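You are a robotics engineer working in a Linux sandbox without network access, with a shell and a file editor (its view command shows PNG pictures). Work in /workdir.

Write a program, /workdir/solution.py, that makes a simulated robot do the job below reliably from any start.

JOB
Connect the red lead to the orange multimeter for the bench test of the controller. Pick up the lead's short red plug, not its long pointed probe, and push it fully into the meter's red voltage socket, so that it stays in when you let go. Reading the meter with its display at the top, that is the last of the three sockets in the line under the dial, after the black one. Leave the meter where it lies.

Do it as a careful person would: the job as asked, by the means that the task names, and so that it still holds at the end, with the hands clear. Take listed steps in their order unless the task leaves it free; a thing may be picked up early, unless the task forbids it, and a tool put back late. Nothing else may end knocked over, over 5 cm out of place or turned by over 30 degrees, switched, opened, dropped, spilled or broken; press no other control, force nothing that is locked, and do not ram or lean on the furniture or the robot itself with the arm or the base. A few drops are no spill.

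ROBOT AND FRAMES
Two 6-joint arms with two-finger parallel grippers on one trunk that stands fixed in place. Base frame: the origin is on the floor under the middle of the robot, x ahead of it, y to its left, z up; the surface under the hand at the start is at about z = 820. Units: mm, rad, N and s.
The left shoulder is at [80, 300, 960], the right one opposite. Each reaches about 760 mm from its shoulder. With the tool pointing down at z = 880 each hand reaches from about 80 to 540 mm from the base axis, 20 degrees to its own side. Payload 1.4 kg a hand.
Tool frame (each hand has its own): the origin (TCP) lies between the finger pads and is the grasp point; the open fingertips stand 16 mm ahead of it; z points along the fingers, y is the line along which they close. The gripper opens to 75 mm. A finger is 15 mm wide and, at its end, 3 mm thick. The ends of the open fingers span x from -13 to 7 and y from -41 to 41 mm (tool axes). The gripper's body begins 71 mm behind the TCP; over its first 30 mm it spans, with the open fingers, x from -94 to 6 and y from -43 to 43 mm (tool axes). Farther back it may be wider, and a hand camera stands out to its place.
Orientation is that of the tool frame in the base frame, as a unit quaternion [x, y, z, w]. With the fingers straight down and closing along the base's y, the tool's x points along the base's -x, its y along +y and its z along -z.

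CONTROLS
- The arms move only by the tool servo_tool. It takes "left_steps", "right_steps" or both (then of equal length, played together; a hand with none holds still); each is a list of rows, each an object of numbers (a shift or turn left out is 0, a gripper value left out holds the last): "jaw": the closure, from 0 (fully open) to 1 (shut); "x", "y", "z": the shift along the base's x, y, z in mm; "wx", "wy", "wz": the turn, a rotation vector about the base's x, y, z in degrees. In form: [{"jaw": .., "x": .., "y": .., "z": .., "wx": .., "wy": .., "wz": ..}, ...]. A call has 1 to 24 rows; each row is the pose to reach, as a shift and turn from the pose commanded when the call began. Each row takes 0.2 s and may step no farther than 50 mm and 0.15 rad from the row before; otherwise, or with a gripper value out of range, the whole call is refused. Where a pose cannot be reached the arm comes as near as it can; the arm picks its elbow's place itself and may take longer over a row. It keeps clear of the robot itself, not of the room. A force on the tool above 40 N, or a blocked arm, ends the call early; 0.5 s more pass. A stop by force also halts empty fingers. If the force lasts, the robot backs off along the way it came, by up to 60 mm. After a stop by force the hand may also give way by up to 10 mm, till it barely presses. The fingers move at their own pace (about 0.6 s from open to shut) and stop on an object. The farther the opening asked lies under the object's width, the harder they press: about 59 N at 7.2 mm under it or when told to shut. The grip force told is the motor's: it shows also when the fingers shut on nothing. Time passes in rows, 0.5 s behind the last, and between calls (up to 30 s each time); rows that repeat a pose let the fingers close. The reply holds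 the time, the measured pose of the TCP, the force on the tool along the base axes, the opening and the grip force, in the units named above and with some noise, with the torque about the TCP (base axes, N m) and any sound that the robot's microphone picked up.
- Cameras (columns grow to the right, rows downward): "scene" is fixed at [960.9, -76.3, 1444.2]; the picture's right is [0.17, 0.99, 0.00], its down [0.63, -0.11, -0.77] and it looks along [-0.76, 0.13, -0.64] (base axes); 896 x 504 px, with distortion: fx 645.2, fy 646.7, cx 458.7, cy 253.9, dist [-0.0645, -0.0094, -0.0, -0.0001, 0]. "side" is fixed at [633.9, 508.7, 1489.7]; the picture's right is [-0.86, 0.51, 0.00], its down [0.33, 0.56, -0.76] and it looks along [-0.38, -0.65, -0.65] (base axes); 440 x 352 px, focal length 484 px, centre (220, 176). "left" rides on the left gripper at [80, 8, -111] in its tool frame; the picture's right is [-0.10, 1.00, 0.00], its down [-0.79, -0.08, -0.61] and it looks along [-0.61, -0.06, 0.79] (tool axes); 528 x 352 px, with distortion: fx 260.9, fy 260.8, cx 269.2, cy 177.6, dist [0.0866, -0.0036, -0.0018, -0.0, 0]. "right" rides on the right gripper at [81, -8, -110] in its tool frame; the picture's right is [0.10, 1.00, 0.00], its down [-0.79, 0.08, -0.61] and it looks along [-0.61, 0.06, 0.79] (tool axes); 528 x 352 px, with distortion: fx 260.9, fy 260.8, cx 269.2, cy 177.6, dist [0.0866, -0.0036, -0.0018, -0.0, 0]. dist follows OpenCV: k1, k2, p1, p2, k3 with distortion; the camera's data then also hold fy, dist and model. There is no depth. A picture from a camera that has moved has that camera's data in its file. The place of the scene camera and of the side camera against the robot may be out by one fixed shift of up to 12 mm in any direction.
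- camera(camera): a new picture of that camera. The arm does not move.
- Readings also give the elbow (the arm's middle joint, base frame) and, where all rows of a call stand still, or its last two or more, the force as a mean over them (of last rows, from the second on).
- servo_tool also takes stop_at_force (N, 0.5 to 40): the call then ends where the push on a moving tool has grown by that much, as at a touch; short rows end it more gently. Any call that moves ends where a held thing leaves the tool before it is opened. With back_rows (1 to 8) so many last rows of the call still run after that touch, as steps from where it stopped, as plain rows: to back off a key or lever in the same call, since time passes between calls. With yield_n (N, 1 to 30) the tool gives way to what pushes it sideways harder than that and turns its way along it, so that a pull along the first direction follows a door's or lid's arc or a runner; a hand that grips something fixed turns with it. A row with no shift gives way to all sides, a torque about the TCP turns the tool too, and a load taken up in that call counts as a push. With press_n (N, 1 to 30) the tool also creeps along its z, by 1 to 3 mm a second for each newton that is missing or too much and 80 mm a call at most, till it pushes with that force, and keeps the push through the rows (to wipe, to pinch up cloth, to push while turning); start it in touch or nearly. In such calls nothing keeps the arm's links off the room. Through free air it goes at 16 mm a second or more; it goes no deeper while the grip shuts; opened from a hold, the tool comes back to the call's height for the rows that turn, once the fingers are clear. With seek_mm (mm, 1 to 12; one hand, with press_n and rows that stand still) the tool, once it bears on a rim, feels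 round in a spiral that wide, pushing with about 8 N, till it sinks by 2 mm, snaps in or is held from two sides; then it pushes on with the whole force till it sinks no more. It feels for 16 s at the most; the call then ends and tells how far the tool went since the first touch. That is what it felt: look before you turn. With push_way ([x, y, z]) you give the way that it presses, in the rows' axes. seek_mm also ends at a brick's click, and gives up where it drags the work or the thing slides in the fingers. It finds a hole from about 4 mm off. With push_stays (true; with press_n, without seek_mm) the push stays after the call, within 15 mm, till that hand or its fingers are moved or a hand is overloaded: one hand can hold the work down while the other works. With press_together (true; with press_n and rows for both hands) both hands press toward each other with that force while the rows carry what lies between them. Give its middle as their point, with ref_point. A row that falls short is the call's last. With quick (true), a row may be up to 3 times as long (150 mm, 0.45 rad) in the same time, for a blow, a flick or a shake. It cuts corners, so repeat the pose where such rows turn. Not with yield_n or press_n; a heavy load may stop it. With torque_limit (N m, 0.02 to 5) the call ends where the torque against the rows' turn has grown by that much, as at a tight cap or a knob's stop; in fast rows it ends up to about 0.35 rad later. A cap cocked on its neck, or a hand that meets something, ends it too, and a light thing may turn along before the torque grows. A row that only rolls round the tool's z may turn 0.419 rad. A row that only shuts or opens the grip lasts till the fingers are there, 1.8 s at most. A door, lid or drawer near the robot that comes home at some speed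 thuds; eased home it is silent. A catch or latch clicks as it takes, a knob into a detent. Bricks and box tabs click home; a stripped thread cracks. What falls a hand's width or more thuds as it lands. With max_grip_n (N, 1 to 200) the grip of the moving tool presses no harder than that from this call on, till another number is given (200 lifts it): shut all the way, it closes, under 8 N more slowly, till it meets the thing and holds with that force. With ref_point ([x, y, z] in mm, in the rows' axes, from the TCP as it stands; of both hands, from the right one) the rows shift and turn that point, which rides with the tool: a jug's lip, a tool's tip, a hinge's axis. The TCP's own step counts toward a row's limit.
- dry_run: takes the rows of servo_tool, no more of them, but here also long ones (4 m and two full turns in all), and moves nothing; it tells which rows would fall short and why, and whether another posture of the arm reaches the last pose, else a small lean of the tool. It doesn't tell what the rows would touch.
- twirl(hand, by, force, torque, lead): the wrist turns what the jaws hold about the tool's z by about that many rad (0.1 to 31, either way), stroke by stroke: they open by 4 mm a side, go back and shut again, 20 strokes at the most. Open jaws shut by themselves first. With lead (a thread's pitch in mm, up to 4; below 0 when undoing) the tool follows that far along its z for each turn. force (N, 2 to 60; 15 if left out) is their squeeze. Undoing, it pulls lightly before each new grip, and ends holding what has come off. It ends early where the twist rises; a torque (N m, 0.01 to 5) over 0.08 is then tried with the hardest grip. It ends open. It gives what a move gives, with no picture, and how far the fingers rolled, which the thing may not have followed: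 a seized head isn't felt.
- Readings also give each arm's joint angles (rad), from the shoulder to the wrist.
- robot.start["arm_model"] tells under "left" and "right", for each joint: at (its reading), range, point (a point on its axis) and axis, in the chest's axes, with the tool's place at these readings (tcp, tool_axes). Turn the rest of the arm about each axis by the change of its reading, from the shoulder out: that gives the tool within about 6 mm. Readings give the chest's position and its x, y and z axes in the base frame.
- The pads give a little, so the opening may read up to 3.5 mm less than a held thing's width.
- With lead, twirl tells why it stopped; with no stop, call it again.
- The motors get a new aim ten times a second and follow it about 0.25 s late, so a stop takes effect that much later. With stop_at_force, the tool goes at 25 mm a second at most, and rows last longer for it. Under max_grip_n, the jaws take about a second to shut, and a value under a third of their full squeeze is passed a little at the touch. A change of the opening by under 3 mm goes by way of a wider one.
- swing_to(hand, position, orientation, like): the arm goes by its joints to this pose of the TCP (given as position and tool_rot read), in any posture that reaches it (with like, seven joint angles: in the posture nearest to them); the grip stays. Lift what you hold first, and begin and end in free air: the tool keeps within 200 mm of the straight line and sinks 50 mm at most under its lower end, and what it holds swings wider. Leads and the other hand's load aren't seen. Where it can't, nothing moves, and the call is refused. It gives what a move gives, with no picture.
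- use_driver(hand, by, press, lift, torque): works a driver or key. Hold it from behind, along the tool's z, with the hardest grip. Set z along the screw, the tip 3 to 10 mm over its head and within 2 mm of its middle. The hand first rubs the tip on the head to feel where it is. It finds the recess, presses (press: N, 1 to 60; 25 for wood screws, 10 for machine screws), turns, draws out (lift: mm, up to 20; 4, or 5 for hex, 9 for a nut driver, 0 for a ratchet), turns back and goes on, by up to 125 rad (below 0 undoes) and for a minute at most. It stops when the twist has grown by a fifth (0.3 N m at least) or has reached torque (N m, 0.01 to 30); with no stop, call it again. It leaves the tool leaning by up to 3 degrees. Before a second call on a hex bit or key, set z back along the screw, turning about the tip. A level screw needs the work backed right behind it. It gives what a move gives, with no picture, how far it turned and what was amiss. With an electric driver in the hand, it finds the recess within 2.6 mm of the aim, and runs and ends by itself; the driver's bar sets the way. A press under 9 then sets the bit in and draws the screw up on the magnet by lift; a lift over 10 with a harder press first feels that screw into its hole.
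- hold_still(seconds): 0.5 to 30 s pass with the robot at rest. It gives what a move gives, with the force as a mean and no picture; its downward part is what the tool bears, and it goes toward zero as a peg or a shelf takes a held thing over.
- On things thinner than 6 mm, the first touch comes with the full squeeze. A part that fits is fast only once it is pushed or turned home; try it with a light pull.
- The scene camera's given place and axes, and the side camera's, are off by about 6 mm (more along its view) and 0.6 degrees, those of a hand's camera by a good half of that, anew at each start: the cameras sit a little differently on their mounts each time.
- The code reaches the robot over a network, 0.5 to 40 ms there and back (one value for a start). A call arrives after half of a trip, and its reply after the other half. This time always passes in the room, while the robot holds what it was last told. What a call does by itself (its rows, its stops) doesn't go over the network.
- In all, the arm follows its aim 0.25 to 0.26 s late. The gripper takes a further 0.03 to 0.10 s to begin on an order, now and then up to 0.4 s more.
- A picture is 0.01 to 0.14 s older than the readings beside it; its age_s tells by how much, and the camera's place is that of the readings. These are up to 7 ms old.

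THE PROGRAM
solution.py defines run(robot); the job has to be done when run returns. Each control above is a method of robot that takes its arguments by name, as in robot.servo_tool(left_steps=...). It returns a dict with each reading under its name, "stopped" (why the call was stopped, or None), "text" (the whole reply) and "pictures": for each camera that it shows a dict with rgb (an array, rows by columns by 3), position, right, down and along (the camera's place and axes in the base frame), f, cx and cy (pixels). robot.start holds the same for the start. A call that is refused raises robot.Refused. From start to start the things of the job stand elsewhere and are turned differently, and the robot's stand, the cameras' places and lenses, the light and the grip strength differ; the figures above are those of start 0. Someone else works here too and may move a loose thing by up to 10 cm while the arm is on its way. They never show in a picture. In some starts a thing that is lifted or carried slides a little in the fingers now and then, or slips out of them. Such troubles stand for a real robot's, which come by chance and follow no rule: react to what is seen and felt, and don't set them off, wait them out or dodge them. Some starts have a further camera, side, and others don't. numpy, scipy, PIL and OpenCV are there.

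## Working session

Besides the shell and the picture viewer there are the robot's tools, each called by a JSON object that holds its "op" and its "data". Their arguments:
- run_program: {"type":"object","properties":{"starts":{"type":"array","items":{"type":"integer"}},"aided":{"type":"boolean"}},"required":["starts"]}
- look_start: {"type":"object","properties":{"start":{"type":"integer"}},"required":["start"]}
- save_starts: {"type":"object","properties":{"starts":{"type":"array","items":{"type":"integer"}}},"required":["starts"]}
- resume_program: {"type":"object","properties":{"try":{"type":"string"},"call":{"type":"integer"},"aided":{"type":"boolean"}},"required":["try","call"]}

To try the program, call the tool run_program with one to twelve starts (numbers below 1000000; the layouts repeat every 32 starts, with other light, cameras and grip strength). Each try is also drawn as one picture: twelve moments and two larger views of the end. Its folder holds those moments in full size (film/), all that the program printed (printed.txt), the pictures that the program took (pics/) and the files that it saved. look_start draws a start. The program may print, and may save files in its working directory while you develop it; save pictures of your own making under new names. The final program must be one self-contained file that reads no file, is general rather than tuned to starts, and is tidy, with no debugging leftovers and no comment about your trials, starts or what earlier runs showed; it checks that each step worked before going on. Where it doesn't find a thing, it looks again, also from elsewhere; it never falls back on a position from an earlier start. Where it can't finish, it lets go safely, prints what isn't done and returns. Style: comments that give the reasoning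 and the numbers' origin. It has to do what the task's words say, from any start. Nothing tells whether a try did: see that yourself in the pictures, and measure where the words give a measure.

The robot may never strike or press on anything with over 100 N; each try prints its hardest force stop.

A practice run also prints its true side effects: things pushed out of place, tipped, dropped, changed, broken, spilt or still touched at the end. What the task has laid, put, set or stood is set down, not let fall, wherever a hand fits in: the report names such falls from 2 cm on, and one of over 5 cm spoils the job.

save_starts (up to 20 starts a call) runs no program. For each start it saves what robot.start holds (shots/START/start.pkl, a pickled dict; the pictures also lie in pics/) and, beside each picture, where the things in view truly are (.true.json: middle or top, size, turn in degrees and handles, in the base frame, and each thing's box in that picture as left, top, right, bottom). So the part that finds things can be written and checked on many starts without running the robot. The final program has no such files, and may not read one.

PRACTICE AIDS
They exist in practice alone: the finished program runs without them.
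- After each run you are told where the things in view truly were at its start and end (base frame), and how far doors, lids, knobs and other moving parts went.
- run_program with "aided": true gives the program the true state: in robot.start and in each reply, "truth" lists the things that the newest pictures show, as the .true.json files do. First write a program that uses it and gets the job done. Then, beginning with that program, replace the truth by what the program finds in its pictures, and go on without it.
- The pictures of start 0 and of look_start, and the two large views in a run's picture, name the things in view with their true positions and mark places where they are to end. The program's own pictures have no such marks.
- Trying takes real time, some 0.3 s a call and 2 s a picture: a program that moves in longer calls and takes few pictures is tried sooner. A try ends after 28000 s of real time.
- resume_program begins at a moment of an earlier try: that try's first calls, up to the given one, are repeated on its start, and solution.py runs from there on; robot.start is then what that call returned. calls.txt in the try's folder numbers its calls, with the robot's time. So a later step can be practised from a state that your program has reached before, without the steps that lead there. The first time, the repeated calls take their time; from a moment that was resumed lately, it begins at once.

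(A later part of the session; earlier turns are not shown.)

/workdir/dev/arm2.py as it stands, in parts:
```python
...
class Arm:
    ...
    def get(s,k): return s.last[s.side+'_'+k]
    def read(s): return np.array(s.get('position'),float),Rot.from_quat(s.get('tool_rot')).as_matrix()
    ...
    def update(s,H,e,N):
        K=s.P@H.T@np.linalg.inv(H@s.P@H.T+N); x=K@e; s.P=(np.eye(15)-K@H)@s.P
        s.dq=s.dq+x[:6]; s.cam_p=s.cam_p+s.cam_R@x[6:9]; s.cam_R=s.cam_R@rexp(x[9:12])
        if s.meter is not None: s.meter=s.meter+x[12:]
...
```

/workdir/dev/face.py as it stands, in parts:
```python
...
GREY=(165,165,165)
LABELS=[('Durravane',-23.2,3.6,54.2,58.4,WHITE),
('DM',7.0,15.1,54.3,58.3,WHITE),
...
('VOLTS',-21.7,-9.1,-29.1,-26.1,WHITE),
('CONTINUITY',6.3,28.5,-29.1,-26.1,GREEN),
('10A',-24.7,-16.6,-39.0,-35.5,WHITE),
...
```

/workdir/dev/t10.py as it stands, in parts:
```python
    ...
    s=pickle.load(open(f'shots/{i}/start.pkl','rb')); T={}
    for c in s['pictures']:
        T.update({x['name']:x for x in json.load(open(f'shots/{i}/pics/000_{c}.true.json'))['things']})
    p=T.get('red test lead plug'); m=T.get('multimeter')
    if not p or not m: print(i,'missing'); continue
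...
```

View /workdir/dev/m.png

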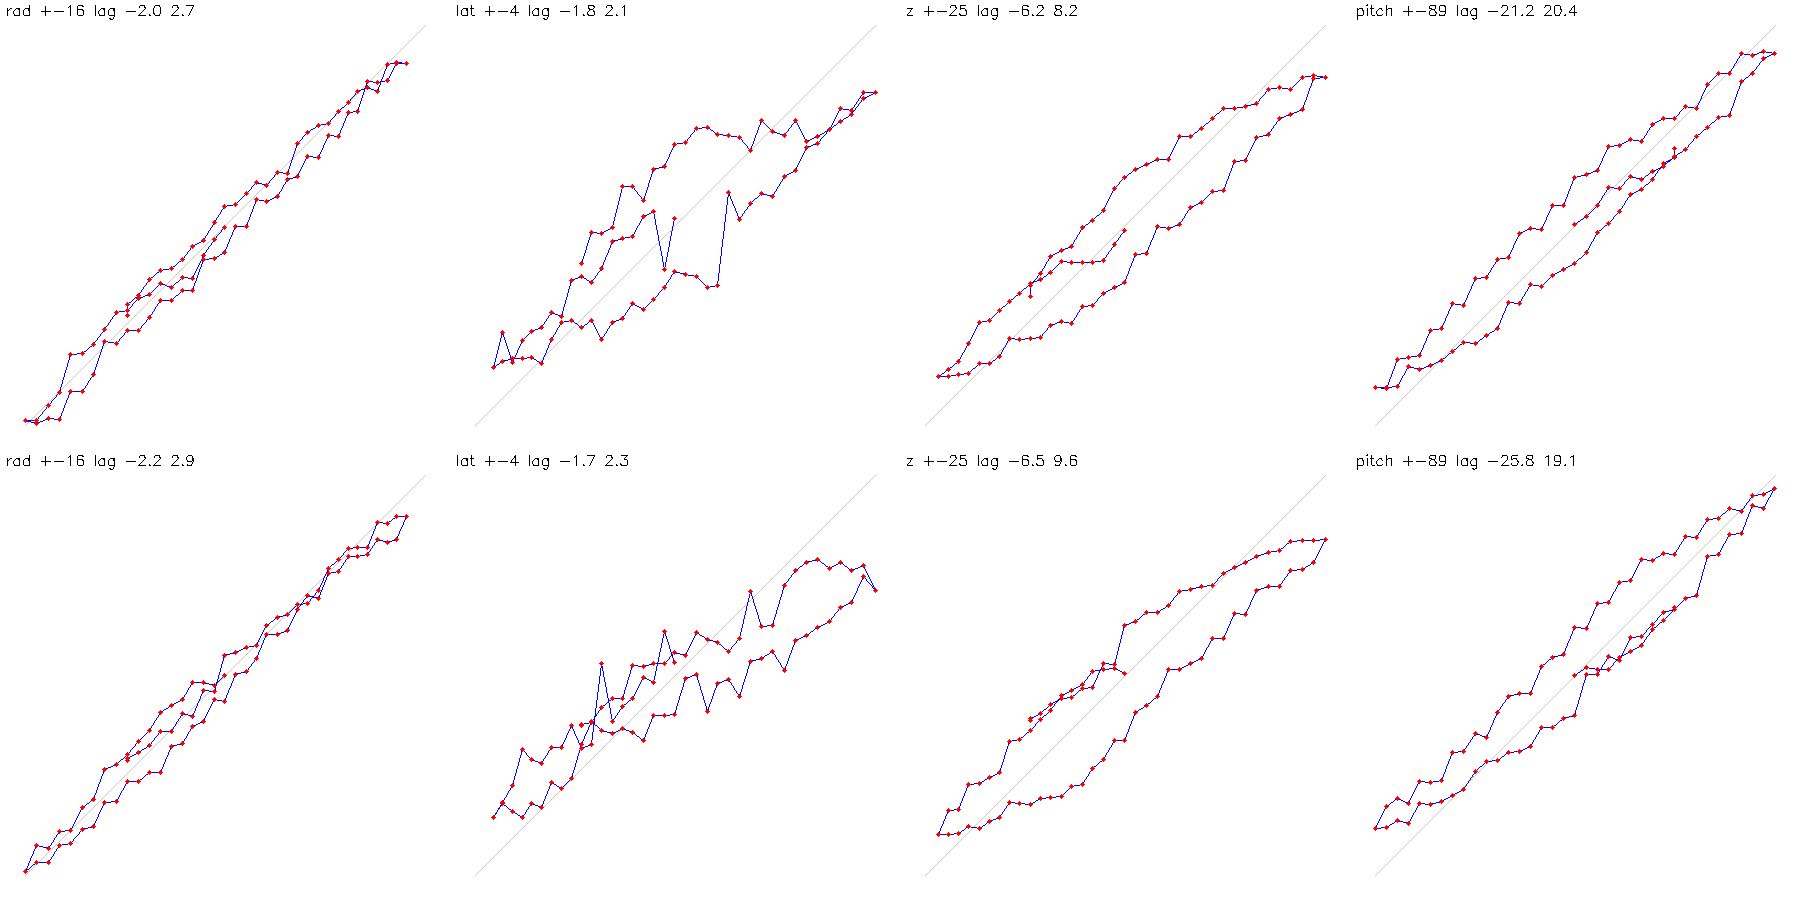

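```bash
mkdir -p /workdir/src; cd /workdir; cat > src/a_geom.py <<'E'
"""Plug the red test lead into the V socket of the orange multimeter.

The meter is found by laying a drawing of its face over the pictures, the plug by the outline
of its red body.  The arm's readings are some millimetres and degrees out, so each picture of
the hand camera also corrects a model of the arm.  Units are mm, rad and N.
"""
import cv2
import numpy as np
from scipy.spatial.transform import Rotation

UP = np.array([0., 0., 1.])
TABLE_Z = 820.                  # given; a few mm of error are taken up by the arm's model


class Trouble(Exception):
    """A step did not work; the text says what was seen or felt."""


# ---------------------------------------------------------------- geometry

def unit(v):
    return v / np.linalg.norm(v, axis=-1, keepdims=True)


def skew(v):
    return np.array([[0., -v[2], v[1]], [v[2], 0., -v[0]], [-v[1], v[0], 0.]])


def turn(axis, angle):
    k = skew(axis)
    return np.eye(3) + np.sin(angle) * k + (1 - np.cos(angle)) * k @ k


def from_rotvec(w):
    return Rotation.from_rotvec(w).as_matrix()


def rotvec(rot):
    return Rotation.from_matrix(rot).as_rotvec()


def tool_rot(heading, lean):
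    """Fingers closing level and pointing down, leaning by `lean` toward the compass `heading`."""
    return turn(UP, heading) @ turn([0, 1, 0], -lean) @ np.diag([-1., 1., -1.])


class Chain:
    """Forward and inverse kinematics of one arm, from the robot's own arm model."""

    def __init__(self, start, side):
        model = start['arm_model'][side]
        chest, origin = np.array(start['chest axes'], float).T, np.array(start['chest position'])
        self.joints = [i for i, a in enumerate(model['axis']) if np.linalg.norm(a) > .5]
        self.home = np.array(model['at'])[self.joints]
        self.limits = np.array(model['range'])[self.joints]
        self.points = np.array(model['point'])[self.joints] @ chest.T + origin
        self.axes = unit(np.array(model['axis'])[self.joints] @ chest.T)
        self.tcp = chest @ model['tcp'] + origin
        self.rot = Rotation.from_matrix(chest @ np.array(model['tool_axes']).T).as_matrix()

    def forward(self, q):
        """The tool's place and rotation, and their Jacobian."""
        rot, shift, points, axes = np.eye(3), np.zeros(3), [], []
        for axis, point, angle in zip(self.axes, self.points, q - self.home):
            points.append(rot @ point + shift)
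            axes.append(rot @ axis)
            step = turn(axis, angle)
            shift, rot = shift + rot @ (point - step @ point), rot @ step
        p, axes = rot @ self.tcp + shift, np.array(axes)
        return p, rot @ self.rot, np.vstack([np.cross(axes, p - points).T, axes.T])

    def inverse(self, p, rot, margin=0.):
        """Joint angles for a pose that keep `margin` from the joints' limits, or None."""
        q = self.home.copy()
        weight = np.array([1, 1, 1, 200, 200, 200])         # a turn counts at a 200 mm lever
        for _ in range(25):
            at, has, jac = self.forward(q)
            error, jac = weight * np.r_[p - at, rotvec(rot @ has.T)], jac * weight[:, None]
            if np.linalg.norm(error) < .02:
                return q
            step = np.linalg.solve(jac.T @ jac + 4 * np.eye(6), jac.T @ error)
            q = np.clip(q + step * min(1, .4 / np.abs(step).max()),
                        self.limits[:, 0] + margin, self.limits[:, 1] - margin)
        return None

    def bearing(self, p):
        """The compass heading from the shoulder to p."""
        return np.arctan2(p[1] - self.points[0][1], p[0] - self.points[0][0])


def blur(image, sigma):
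    return cv2.GaussianBlur(image, (0, 0), sigma)


def sample(image, uv):
    uv = uv.astype(np.float32)
    return cv2.remap(image, uv[..., 0], uv[..., 1], cv2.INTER_LINEAR)


class View:
    """A picture with its camera: place p, axes rot (right, down, along) and lens."""

    def __init__(self, picture):
        self.rgb = picture['rgb'].astype(np.float32)
        self.p = np.array(picture['position'], float)
        axes = np.array([picture['right'], picture['down'], picture['along']], float).T
        self.rot = Rotation.from_matrix(axes).as_matrix()
        self.f = np.array([picture['f'], picture.get('fy', picture['f'])], float)
        self.centre = np.array([picture['cx'], picture['cy']], float)
        self.dist = np.array(picture.get('dist', np.zeros(5)), float)
        self.size = np.array(self.rgb.shape[1::-1])
        # R - 2G + B is near zero for grey, wood and orange alike and large for red plastic.
        # Its median over the picture is the camera's tint.
        self.light = self.rgb.sum(-1) + 30
        red = self.rgb @ np.array([1, -2, 1], np.float32)
        self.red = red - np.median(red / self.light) * self.light

    def local(self, points):
        return (np.asarray(points, float) - self.p) @ self.rot

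    def pixel(self, local):
        depth = np.maximum(local[..., 2], 1e-3)
        x, y = local[..., 0] / depth, local[..., 1] / depth
        r2 = np.minimum(x * x + y * y, 3)                   # the lens model folds back farther out
        k1, k2, p1, p2, k3 = self.dist
        gain = 1 + r2 * (k1 + r2 * (k2 + r2 * k3))
        return np.stack([x * gain + 2 * p1 * x * y + p2 * (r2 + 2 * x * x),
                         y * gain + p1 * (r2 + 2 * y * y) + 2 * p2 * x * y], -1) * self.f + self.centre

    def project(self, points):
        return self.pixel(self.local(points))

    def ray(self, uv):
        """Directions of pixels in the camera's axes, scaled to depth 1."""
        uv = np.asarray(uv, float)
        lens = np.array([[self.f[0], 0, self.centre[0]], [0, self.f[1], self.centre[1]], [0, 0, 1]])
        flat = cv2.undistortPointsIter(uv.reshape(-1, 1, 2), lens, self.dist, None, None, (3, 30, 1e-8))
        return np.concatenate([flat.reshape(uv.shape), np.ones(uv.shape[:-1] + (1,))], -1)

    def on_level(self, uv, z):
        way = self.ray(uv) @ self.rot.T
        return self.p + way * ((z - self.p[2]) / np.minimum(way[..., 2], -1e-3))[..., None]

    def shows(self, uv, border=0):
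        return np.all((uv >= border) & (uv <= self.size - 1 - border), axis=-1)


E
cat > src/b_meter.py <<'E'
# ---------------------------------------------------------------- the meter

# The meter's own frame: origin in the middle of its face, y toward the display, z up.
# All figures are measured on pictures of the meter.
FACE_Z = TABLE_Z + 32
CASE = np.array([37., 67.])             # half width and half length
DIAL = np.array([0., -7.4])
SOCKET = np.array([19.25, -46.65, 0.])  # "V OHM", the last of 10A, COM and V OHM
WHITE, GREY, PINK, GREEN = (190, 190, 190), (165, 165, 165), (175, 100, 92), (125, 175, 145)
PRINT = [('Durravane', -23.2, 3.6, 54.2, 58.4, WHITE),      # text, left, right, bottom, top
         ('DM', 7.0, 15.1, 54.3, 58.3, WHITE), ('40', 16.9, 23.0, 54.2, 58.3, WHITE),
         ('OFF', -5.4, 5.6, 15.2, 19.3, PINK), ('200V', -24.3, -13.8, 6.8, 10.2, WHITE),
         ('OHM', 15.9, 26.2, 3.3, 6.9, WHITE), ('20V', -29.6, -19.3, -13.9, -9.3, WHITE),
         ('DC', -28.1, -22.7, -29.1, -26.1, WHITE), ('VOLTS', -21.7, -9.1, -29.1, -26.1, WHITE),
         ('CONTINUITY', 6.3, 28.5, -29.1, -26.1, GREEN),
         ('10A', -24.7, -16.6, -39.0, -35.5, WHITE), ('COM', -7.9, 2.5, -38.9, -35.4, WHITE),
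         ('V', 11.5, 14.5, -39.0, -35.5, WHITE), ('OHM', 15.9, 26.2, -38.9, -35.5, WHITE),
         ('600', -17.8, -11.3, -58.5, -55.2, GREY), ('V', -10.3, -7.5, -58.5, -55.2, GREY),
         ('MAX', -6.2, 2.2, -58.5, -55.2, GREY), ('FUSED', 4.4, 17.7, -58.5, -55.2, GREY)]
FACE_PX, FACE_HALF = 4, (36, 68)        # the drawing's pixels per mm, and its half size in mm


def draw_face():
    k = 3 * FACE_PX                     # drawn three times too fine, for smooth edges
    image = np.full((2 * FACE_HALF[1] * k, 2 * FACE_HALF[0] * k, 3), (215, 135, 30), np.float32)

    def at(x, y):
        return int(round((x + FACE_HALF[0]) * k - .5)), int(round((FACE_HALF[1] - y) * k - .5))

    cv2.rectangle(image, at(-30.5, 61.5), at(30.5, -61.5), (62, 62, 64), -1)        # panel
    cv2.rectangle(image, at(-23.7, 48.8), at(23.7, 29.6), (115, 125, 105), -1)      # display
    cv2.rectangle(image, at(-26.7, -32.6), at(26.7, -34.2), (165, 115, 110), -1)    # rule
    cv2.circle(image, at(*DIAL), int(17 * k), (45, 45, 46), -1)
    cv2.circle(image, at(*DIAL), int(17.6 * k), WHITE, int(.8 * k))
    for angle in np.radians(np.arange(0, 360, 15)):
        way = np.array([np.cos(angle), np.sin(angle)])
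        cv2.line(image, at(*(DIAL + 17.8 * way)), at(*(DIAL + 20.2 * way)), WHITE, int(.8 * k))
    for x, colour in ((-SOCKET[0], (135, 50, 45)), (0, (42, 42, 44)), (SOCKET[0], (135, 50, 45))):
        cv2.circle(image, at(x, SOCKET[1]), int(4.7 * k), colour, -1)
        cv2.circle(image, at(x, SOCKET[1]), int(2.4 * k), (25, 15, 12), -1)
    for text, left, right, bottom, top, colour in PRINT:
        ink = np.zeros((80, 900), np.uint8)
        cv2.putText(ink, text, (10, 60), cv2.FONT_HERSHEY_SIMPLEX, 2, 255, 9)
        x, y, w, h = cv2.boundingRect(ink)
        (u0, v0), (u1, v1) = at(left, top), at(right, bottom)
        ink = cv2.resize(ink[y:y + h, x:x + w], (u1 - u0, v1 - v0), interpolation=cv2.INTER_AREA)
        image[v0:v1, u0:u1] += ink[..., None] / 255 * (np.array(colour) - image[v0:v1, u0:u1])
    return cv2.resize(image, None, fx=1 / 3, fy=1 / 3, interpolation=cv2.INTER_AREA)


FACE = draw_face()


def meter_frame(meter):
    """Origin and axes of the meter's frame, from its (x, y, yaw)."""
    return np.array([meter[0], meter[1], FACE_Z]), turn(UP, meter[2])


def socket_of(meter):
    origin, axes = meter_frame(meter)
    return origin + axes @ SOCKET


def gap_to_meter(meter, points):
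    """How far points lie from the meter's case, seen from above; 0 over it."""
    origin, axes = meter_frame(meter)
    local = ((np.asarray(points) - origin) @ axes)[..., :2]
    return np.linalg.norm(np.maximum(np.abs(local) - CASE, 0), axis=-1)


def search_face(view, middle, reach):
    """The likeliest (x, y, yaw) of the meter within `reach` of `middle`, best first.

    The picture is redrawn as seen from straight above and compared with the drawing, turned
    in steps of 6 degrees.  Only detail of a few mm is kept, which makes light and tint matter little.
    """
    def detail(image):
        return cv2.resize(blur(image, 1.2) - blur(image, 6), None, fx=.5, fy=.5, interpolation=cv2.INTER_AREA)

    half = int(reach + 75)
    x, y = np.meshgrid(np.arange(-half, half + 1.), np.arange(half, -half - 1., -1))
    uv = view.project(np.stack([x + middle[0], y + middle[1], np.full_like(x, FACE_Z)], -1))
    above = detail(sample(blur(view.rgb, .6), np.clip(uv, 0, view.size - 1)))
    above += np.random.default_rng(0).normal(0, 2, above.shape).astype(np.float32)  # blank areas score 0
    pattern = detail(cv2.resize(FACE, None, fx=1 / FACE_PX, fy=1 / FACE_PX,
                                interpolation=cv2.INTER_AREA))[2:-2, 2:-2]
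    n, found = above.shape[0], []
    c = (n - 1) / 2
    for degrees in range(0, 360, 6):
        turned = cv2.warpAffine(above, cv2.getRotationMatrix2D((c, c), -degrees, 1), (n, n),
                                borderMode=cv2.BORDER_REFLECT)
        _, score, _, (u, v) = cv2.minMaxLoc(cv2.matchTemplate(turned, pattern, cv2.TM_CCOEFF_NORMED))
        offset = 2 * np.array([u + (pattern.shape[1] - 1) / 2 - c, c - v - (pattern.shape[0] - 1) / 2, 0])
        place = middle[:2] + (turn(UP, np.radians(degrees)) @ offset)[:2]
        found.append((score, np.r_[place, np.radians(degrees)]))
    distinct = []
    for _, meter in sorted(found, key=lambda f: -f[0]):
        if all(np.linalg.norm(meter[:2] - m[:2]) > 20 or np.cos(meter[2] - m[2]) < .9 for m in distinct):
            distinct.append(meter)
    return distinct[:3]


def fit_face(view, meter):
    """Refine the meter's pose in the camera's axes by matching the drawing, coarse to fine.

    Returns its origin, its axes, a score (about 0.9 in full view, over 0.5 when partly hidden,
    under 0.4 when wrong) and the covariance of the pose; or None if too little is in the picture.
    Patches that don't look like the drawing, such as fingers and leads, get no weight.
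    """
    origin, axes = meter_frame(meter)
    t, rot = t0, rot0 = view.local(origin), view.rot.T @ axes
    corners = np.array([[x, y, 0.] for x in (-32, 32) for y in (-62, 62)]) @ rot.T + t
    if corners[:, 2].max() < 40 or (rot.T @ t)[2] > -10:
        return None
    uv = view.pixel(np.maximum(corners, [-np.inf, -np.inf, 20]))
    (u0, v0), (u1, v1) = np.clip([uv.min(0) - 14, uv.max(0) + 14], 0, view.size).astype(int)
    if u1 - u0 < 25 or v1 - v0 < 20:
        return None
    image = view.rgb[v0:v1, u0:u1]
    rays = view.ray(np.stack(np.meshgrid(np.arange(u0, u1), np.arange(v0, v1)), -1)).astype(np.float32)
    fine_rays = cv2.resize(rays, None, fx=3, fy=3, interpolation=cv2.INTER_LINEAR)
    focal = view.f[0]
    drawing = blur(FACE, max(.3, FACE_PX * np.linalg.norm(t) / focal / 6))
    prior = np.repeat([10., .07], 3) ** -2                  # the first guess is this good (mm, rad)

    def hit(directions):
        eye, way = (-rot.T @ t).astype(np.float32), directions @ rot.astype(np.float32)
        slope = -way[..., :2] / np.minimum(way[..., 2:], -1e-3)
        return eye[:2] + slope * eye[2], slope, -eye[2] / np.minimum(way[..., 2], -1e-3)

    for sigma in (2.5, 1.4, .7):
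        window = 2 * sigma + 2
        for _ in range(5):
            texel = (hit(fine_rays)[0] * [1, -1] + FACE_HALF) * FACE_PX - .5
            drawn = cv2.resize(sample(drawing, texel), (u1 - u0, v1 - v0), interpolation=cv2.INTER_AREA)
            xy, slope, depth = hit(rays)
            # Only the flat print counts: not the display, nor the dial and what it hides.
            flat = np.all(np.abs(xy) < [29.6, 60], -1) & ~np.all(np.abs(xy - [0, 39.2]) < [21, 7], -1)
            for height, radii in ((0, (16, 16)), (3, (16, 16)), (5, (4.5, 16)), (8, (4.5, 16))):
                flat &= np.linalg.norm((xy - height * slope - DIAL) / radii, axis=-1) > 1
            if flat.sum() < 150:
                return None
            mask = flat.astype(np.float32)

            def band(a, inner):
                near, far = (blur(a * mask[..., None], s) / (blur(mask, s)[..., None] + 1e-4)
                             for s in (inner, window))
                return (near - far) * mask[..., None]

            seen, want = band(image, sigma), band(drawn, np.hypot(sigma, .6))
            sw, ss, ww = (blur((a * b).sum(-1), window) for a, b in ((seen, want), (seen, seen), (want, want)))
            alike = sw / np.sqrt((ss + 8) * (ww + 8))
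            weight = (np.clip(alike, .1 if sigma > 2 else 0, 1) ** (2 if sigma > 1 else 4)
                      * cv2.erode(mask, np.ones((3, 3))) / (ss + .15 * ss[flat].mean() + 8) / (4 * sigma ** 2 + 1))
            scaled = want * np.sqrt((ss + 8) / (ww + 8))[..., None]
            used = weight > 0
            gy, gx = (g[used] for g in np.gradient((seen + scaled) / 2, axis=(0, 1)))
            points = rays[used] * depth[used][:, None]
            x, y, z = points.T[..., None]
            pull = np.stack([gx, gy, -(gx * x + gy * y) / z], -1) * (focal / z)[..., None]
            jac = np.concatenate([pull, np.cross((points - t)[:, None], pull)], -1).reshape(-1, 6)
            weighted = jac.T * np.repeat(weight[used], 3)
            info = weighted @ jac + np.diag(prior)
            step = np.linalg.solve(info, prior * np.r_[t0 - t, rotvec(rot0 @ rot.T)]
                                   - weighted @ (seen - scaled)[used].ravel())
            t, rot = t + step[:3], from_rotvec(step[3:]) @ rot
            if np.abs(step[:3]).max() < .1 * sigma and np.abs(step[3:]).max() < .002 * sigma:
                break
    contrast = (want * want).sum(-1)
    return t, rot, float((np.clip(alike, 0, 1) * contrast).sum() / contrast.sum()), np.linalg.inv(info)


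E
cat > src/c_plug.py <<'E'
# ---------------------------------------------------------------- the plug

# The plug is a red cylinder on a metal pin; the lead leaves its side near the top.
BODY_RADIUS, BODY_LENGTH, PIN_LENGTH = 5., 15., 7.
TO_TIP = BODY_LENGTH / 2 + PIN_LENGTH   # from the body's middle, which is "the plug's place"
STANDING_Z = TABLE_Z + TO_TIP


def plug_outline(view, centre, axis):
    """Pixels round the body's outline and their outward normals; centre and axis in camera axes.

    Rows 0-6 are the top end, 7-13 the end with the pin, the rest the two sides.
    """
    sight = unit(centre)
    across = unit(np.cross(axis, sight))
    along = np.cross(sight, across)                         # the axis as it appears
    depthwise = np.cross(axis, across)
    depthwise = depthwise * np.sign(depthwise @ along + 1e-9)
    arc = np.radians(np.linspace(30, 150, 7))[:, None]
    rim = BODY_LENGTH / 2 * axis + BODY_RADIUS * (np.cos(arc) * across + np.sin(arc) * depthwise)
    rim_normal = unit(np.cos(arc) * (depthwise @ along) * across + np.sin(arc) * along)
    side = np.linspace(-.4, .4, 7)[:, None] * BODY_LENGTH * axis + BODY_RADIUS * across
    side_normal = np.tile(across, (7, 1))
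    points = centre + np.vstack([rim, -rim, side, -side])
    uv = view.pixel(points)
    return uv, view.pixel(points + np.vstack([rim_normal, -rim_normal, side_normal, -side_normal])) - uv


def red_edges(view, uv, normals):
    """Where red ends along each normal, in mm from uv, and how surely (0 to 1)."""
    steps = np.arange(-3.5, 3.51, .25)
    line = uv[:, None] + steps[:, None] * normals[:, None]
    red, light = sample(view.red, line), sample(view.light, line)
    # A camera's blur spreads an edge over some 3 pixels.
    k = int(np.clip(round(1.6 / np.linalg.norm(normals, axis=1).mean() / .25), 3, 7))
    drop = red[:, :-2 * k] - red[:, 2 * k:]
    best = (drop * (1 - (steps[k:-k] / 5) ** 2)).argmax(1)
    rows = np.arange(len(uv))
    inside, outside = red[rows, best], red[rows, best + 2 * k]
    through = red[rows[:, None], best[:, None] + np.arange(2 * k + 1)]
    filled = np.clip((through - outside[:, None]) / np.maximum(inside - outside, 1)[:, None], 0, 1)
    edge = steps[best] + .25 * (filled.sum(1) - .5)
    # Red plastic has R - 2G + B of 0.15 to 0.5 of its brightness, other things under 0.06.
    sure = (np.clip((inside / np.maximum(light[rows, best], 1) - .06) / .06, 0, 1)
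            * np.clip(2 - 4 * outside / np.maximum(inside, 1), 0, 1))
    return edge, sure * view.shows(uv, 3)


def fit_plug(view, centre, axis, slack):
    """Fit the body's outline to the picture; centre and axis in camera axes.

    `slack` is how far the guess may be out in depth (mm) and tilt (rad).  Returns centre, axis,
    a score (the share of the outline that is found, if all within it is red) and the
    centre's covariance.
    """
    sight = unit(centre)
    across = unit(np.cross(axis, sight))
    frame = np.array([across, np.cross(sight, across), sight]).T
    prior = np.array([10, 10, slack[0], slack[1], slack[1]]) ** -2.

    def posed(x):
        return centre + frame @ x[:3], from_rotvec(x[3] * sight + x[4] * across) @ axis

    x = np.zeros(5)
    for spread in (2., 1.5, 1., .7, .5):
        uv, normals = plug_outline(view, *posed(x))
        edge, sure = red_edges(view, uv, normals)
        per_px = normals / (normals ** 2).sum(1, keepdims=True)
        jac = np.array([((plug_outline(view, *posed(x + d))[0] - uv) * per_px).sum(1) / .01
                        for d in .01 * np.eye(5)]).T
        noise = .6 * np.linalg.norm(per_px, axis=1)         # 0.6 px, as neighbours err alike
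        weight = sure / (1 + (edge / spread) ** 2) ** 2 / noise ** 2
        info = jac.T * weight @ jac + np.diag(prior)
        x = x + np.linalg.solve(info, jac.T @ (weight * edge) - prior * x)
    uv, normals = plug_outline(view, *posed(x))
    edge, sure = red_edges(view, uv, normals)
    inner = uv.mean(0) + np.array([.2, .45, .7])[:, None, None] * (uv - uv.mean(0))
    filled = np.clip((sample(view.red, inner) / np.maximum(sample(view.light, inner), 1) - .05) / .06, 0, 1)
    score = np.mean(sure * np.exp(-(edge / .9) ** 2)) * filled.mean() ** 3
    return (*posed(x), score, frame @ np.linalg.inv(info)[:3, :3] @ frame.T)


def red_spots(view, z):
    """Places at height z where the picture is red over a patch as thick as the plug."""
    share = blur(view.red / view.light, 1.)
    depth = cv2.distanceTransform((share > np.maximum(.08, .45 * cv2.dilate(share, np.ones((7, 7)))))
                                  .astype(np.uint8), cv2.DIST_L2, 5)
    depth = blur(depth, 1.)
    v, u = np.nonzero((depth >= cv2.dilate(depth, np.ones((5, 5)))) & (depth > 1))
    if not len(u):
        return []
    places = view.on_level(np.c_[u, v], z)
    radius = depth[v, u] * view.local(places)[:, 2] / view.f[0]
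    return places[(radius > 2.4) & (radius < 8)]


def search_plug(view, middle, reach):
    """(score, place) of all that looks like the plug standing on the table, best first."""
    found = []
    for place in red_spots(view, STANDING_Z):
        if np.linalg.norm((place - middle)[:2]) < reach:
            guess = view.local(place)
            centre, _, score, _ = fit_plug(view, guess, view.rot[2], (.03 * guess[2], .1))
            found.append((score, view.on_level(view.pixel(centre), STANDING_Z)))
    distinct = []
    for score, place in sorted(found, key=lambda f: -f[0]):
        if all(np.linalg.norm(place - p) > 8 for _, p in distinct):
            distinct.append((score, place))
    return distinct


E
cat > dev/load.py <<'E'
import pickle,json,glob,sys,os,time
for _f in sorted(glob.glob('/workdir/src/[a-y]_*.py')): exec(compile(open(_f).read(),_f,'exec'))
np.set_printoptions(suppress=True,linewidth=200,precision=2)
def shot(i):
    s=pickle.load(open(f'/workdir/shots/{i}/start.pkl','rb')); T={}
    for c in s['pictures']: T.update({x['name']:x for x in json.load(open(f'/workdir/shots/{i}/pics/000_{c}.true.json'))['things']})
    return s,T
PL='red test lead plug'
E
cat > dev/t11.py <<'E'
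exec(open('dev/load.py').read())
for i in range(32):
    s,T=shot(i); p=np.array(T[PL]['centre'])+[0,0,3.5]; m=T['multimeter']; out=[]
    for c in ('scene','side'):
        if c not in s['pictures']: continue
        v=View(s['pictures'][c]); t0=time.time()
        f=search_plug(v,np.array([460,20,0.]),330); good=[round(a,2) for a,b in f if np.linalg.norm(b-p)<22][:1]; bad=[round(a,2) for a,b in f if np.linalg.norm(b-p)>=22][:1]; t1=time.time()
        ms=search_face(v,np.array([470,20.]),270); r=[]
        for x in ms:
            ft=fit_face(v,x); ok=np.linalg.norm(x[:2]-m['centre'][:2])<25 and np.cos(x[2]-np.radians(m['yaw']))>.97
            r.append(('+' if ok else '-')+('%.2f'%ft[2] if ft else 'no'))
        out.append(f"{c} {good} {bad} {' '.join(r)}".replace('np.float64',''))
    print(i,' | '.join(out))
print(t1-t0,time.time()-t1)
E
export OMP_NUM_THREADS=1; python dev/t11.py
```

```text
0 scene [(0.7)] [(0.45)] +0.93 -0.32 -0.15 | side [(0.62)] [(0.16)] +0.90 -0.06 -no
1 scene [(0.64)] [(0.23)] +0.54 -0.13 -0.19 | side [(0.6)] [(0.29)] +0.88 -0.14 -no
2 scene [(0.55)] [(0.32)] +0.93 -0.04 -0.19 | side [(0.72)] [(0.41)] +0.91 -0.21 -0.15
3 scene [(0.45)] [(0.11)] +0.91 -0.17 -0.19 | side [(0.71)] [(0.23)] +0.87 -0.18 -0.23
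4 scene [(0.49)] [(0.2)] +0.92 -0.12 -0.07 | side [(0.49)] [(0.44)] +0.91 -0.22 -0.15
5 scene [(0.85)] [(0.29)] +0.92 -0.11 -0.04 | side [(0.4)] [(0.12)] +0.90 -0.28 -0.26
6 scene [(0.8)] [(0.31)] +0.92 -0.08 -0.13 | side [(0.59)] [(0.27)] +0.89 -0.20 -0.11
7 scene [(0.36)] [(0.15)] +0.93 -0.14 -0.03 | side [(0.33)] [(0.13)] +0.92 -0.07 -0.09
8 scene [(0.47)] [(0.35)] +0.88 -0.32 -0.04 | side [(0.56)] [(0.45)] +0.88 -0.11 -0.10
9 scene [(0.9)] [(0.54)] +0.92 -no -no | side [(0.45)] [(0.15)] +0.92 -0.30 -0.14
10 scene [(0.81)] [(0.23)] +0.93 -0.12 -0.16 | side [(0.68)] [(0.3)] +0.91 -no -0.17
11 scene [(0.54)] [(0.3)] +0.90 -0.27 -0.13 | side [(0.64)] [(0.29)] +0.88 -0.20 -0.10
12 scene [(0.75)] [(0.44)] +0.92 -0.26 -0.13 | side [] [(0.52)] +0.87 -no -no
13 scene [(0.74)] [(0.31)] +0.89 -0.16 -no | side [(0.23)] [(0.09)] +0.81 -0.28 -0.17
14 scene [(0.83)] [(0.35)] +0.92 -0.09 -0.07 | side [(0.47)] [(0.33)] +0.91 -0.02 -0.10
15 scene [] [(0.67)] -0.88 -0.16 -0.11 | side [(0.44)] [(0.48)] +0.90 -0.24 -no
16 scene [(0.75)] [(0.31)] +0.90 -0.18 -no | side [(0.38)] [(0.23)] +0.88 -0.10 -no
17 scene [(0.72)] [(0.54)] +0.92 -0.15 -0.08 | side [(0.32)] [(0.4)] +0.88 -no -no
18 scene [(0.78)] [(0.22)] +0.89 -0.17 -0.11 | side [] [(0.27)] +0.84 -0.26 -0.17
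19 scene [(0.83)] [(0.29)] +0.91 -0.10 -0.26 | side [(0.72)] [(0.19)] +0.94 -no -no
20 scene [(0.67)] [(0.36)] +0.90 -0.11 -0.17 | side [(0.34)] [(0.17)] +0.91 -0.24 -0.27
21 scene [(0.38)] [(0.14)] +0.90 -0.16 -0.32 | side [(0.53)] [(0.46)] +0.89 -0.22 -0.24
22 scene [(0.03)] [(0.67)] +0.93 -0.09 -0.08 | side [] [(0.17)] +0.88 -0.26 -0.37
23 scene [(0.62)] [(0.29)] +0.78 -0.19 -0.34 | side [(0.65)] [(0.27)] +0.91 -0.22 -no
24 scene [(0.62)] [(0.13)] +0.85 -0.22 -0.22 | side [(0.72)] [(0.19)] +0.91 -no -no
25 scene [(0.72)] [(0.49)] +0.90 -0.12 -0.12 | side [(0.66)] [(0.25)] +0.87 -0.20 -0.18
26 scene [(0.72)] [(0.44)] +0.87 -no -0.03 | side [(0.51)] [(0.22)] +0.84 -0.24 -0.20
27 scene [(0.69)] [(0.28)] +0.93 -0.10 -0.17 | side [(0.55)] [(0.26)] +0.91 -0.15 -0.13
28 scene [(0.64)] [(0.35)] +0.92 -0.07 -0.15 | side [(0.46)] [(0.18)] +0.89 -0.31 -0.04
29 scene [] [(0.43)] +0.88 -0.28 -0.16 | side [(0.65)] [(0.16)] +0.86 -no -no
30 scene [(0.55)] [(0.26)] +0.93 -0.02 -0.02 | side [(0.29)] [(0.24)] +0.87 -0.26 -0.20
31 scene [(0.69)] [(0.21)] +0.94 -no -no | side [(0.62)] [(0.25)] +0.86 -no -no
0.26798129081726074 2.3464179039001465
```

```bash
cd /workdir; cat > dev/t12.py <<'E'
exec(open('dev/load.py').read())
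L=pickle.load(open('runs/006_start9/log.pkl','rb')); ims=[]
pics=[x for x in L if x[0]=='pic']
for i,x in enumerate(pics):
    if x[1]=='right' and i>0 and len(ims)<6 and pics[i-1][5][2][0][2]<900:
        v=View(x[2]['pictures']['right']); v.p,v.rot=x[5][:2]; p,R=pics[i-1][5][2]; w=x[3]['left_width']/2+1.7
        im=(255*(v.rgb/255)**.6).astype(np.uint8)[...,::-1]; u=v.project(p+R@[0,-w,8]).astype(int); k=7
        im=cv2.resize(im[u[1]-40:u[1]+40,u[0]-40:u[0]+40],None,fx=k,fy=k,interpolation=cv2.INTER_CUBIC)
        for a in range(-20,11,5):
            for b in range(-14,17,5):
                q=((v.project(p+R@[a,-w,b])-u+40.5)*k).astype(int); cv2.circle(im,tuple(map(int,q)),3 if (a,b)==(0,16) else 1,(0,255,0),-1)
        ims.append(im)
cv2.imwrite('dev/m.png',np.vstack([np.hstack(ims[:3]),np.hstack(ims[3:6])]))
E
python dev/t12.py
```

```text
(no output)
```

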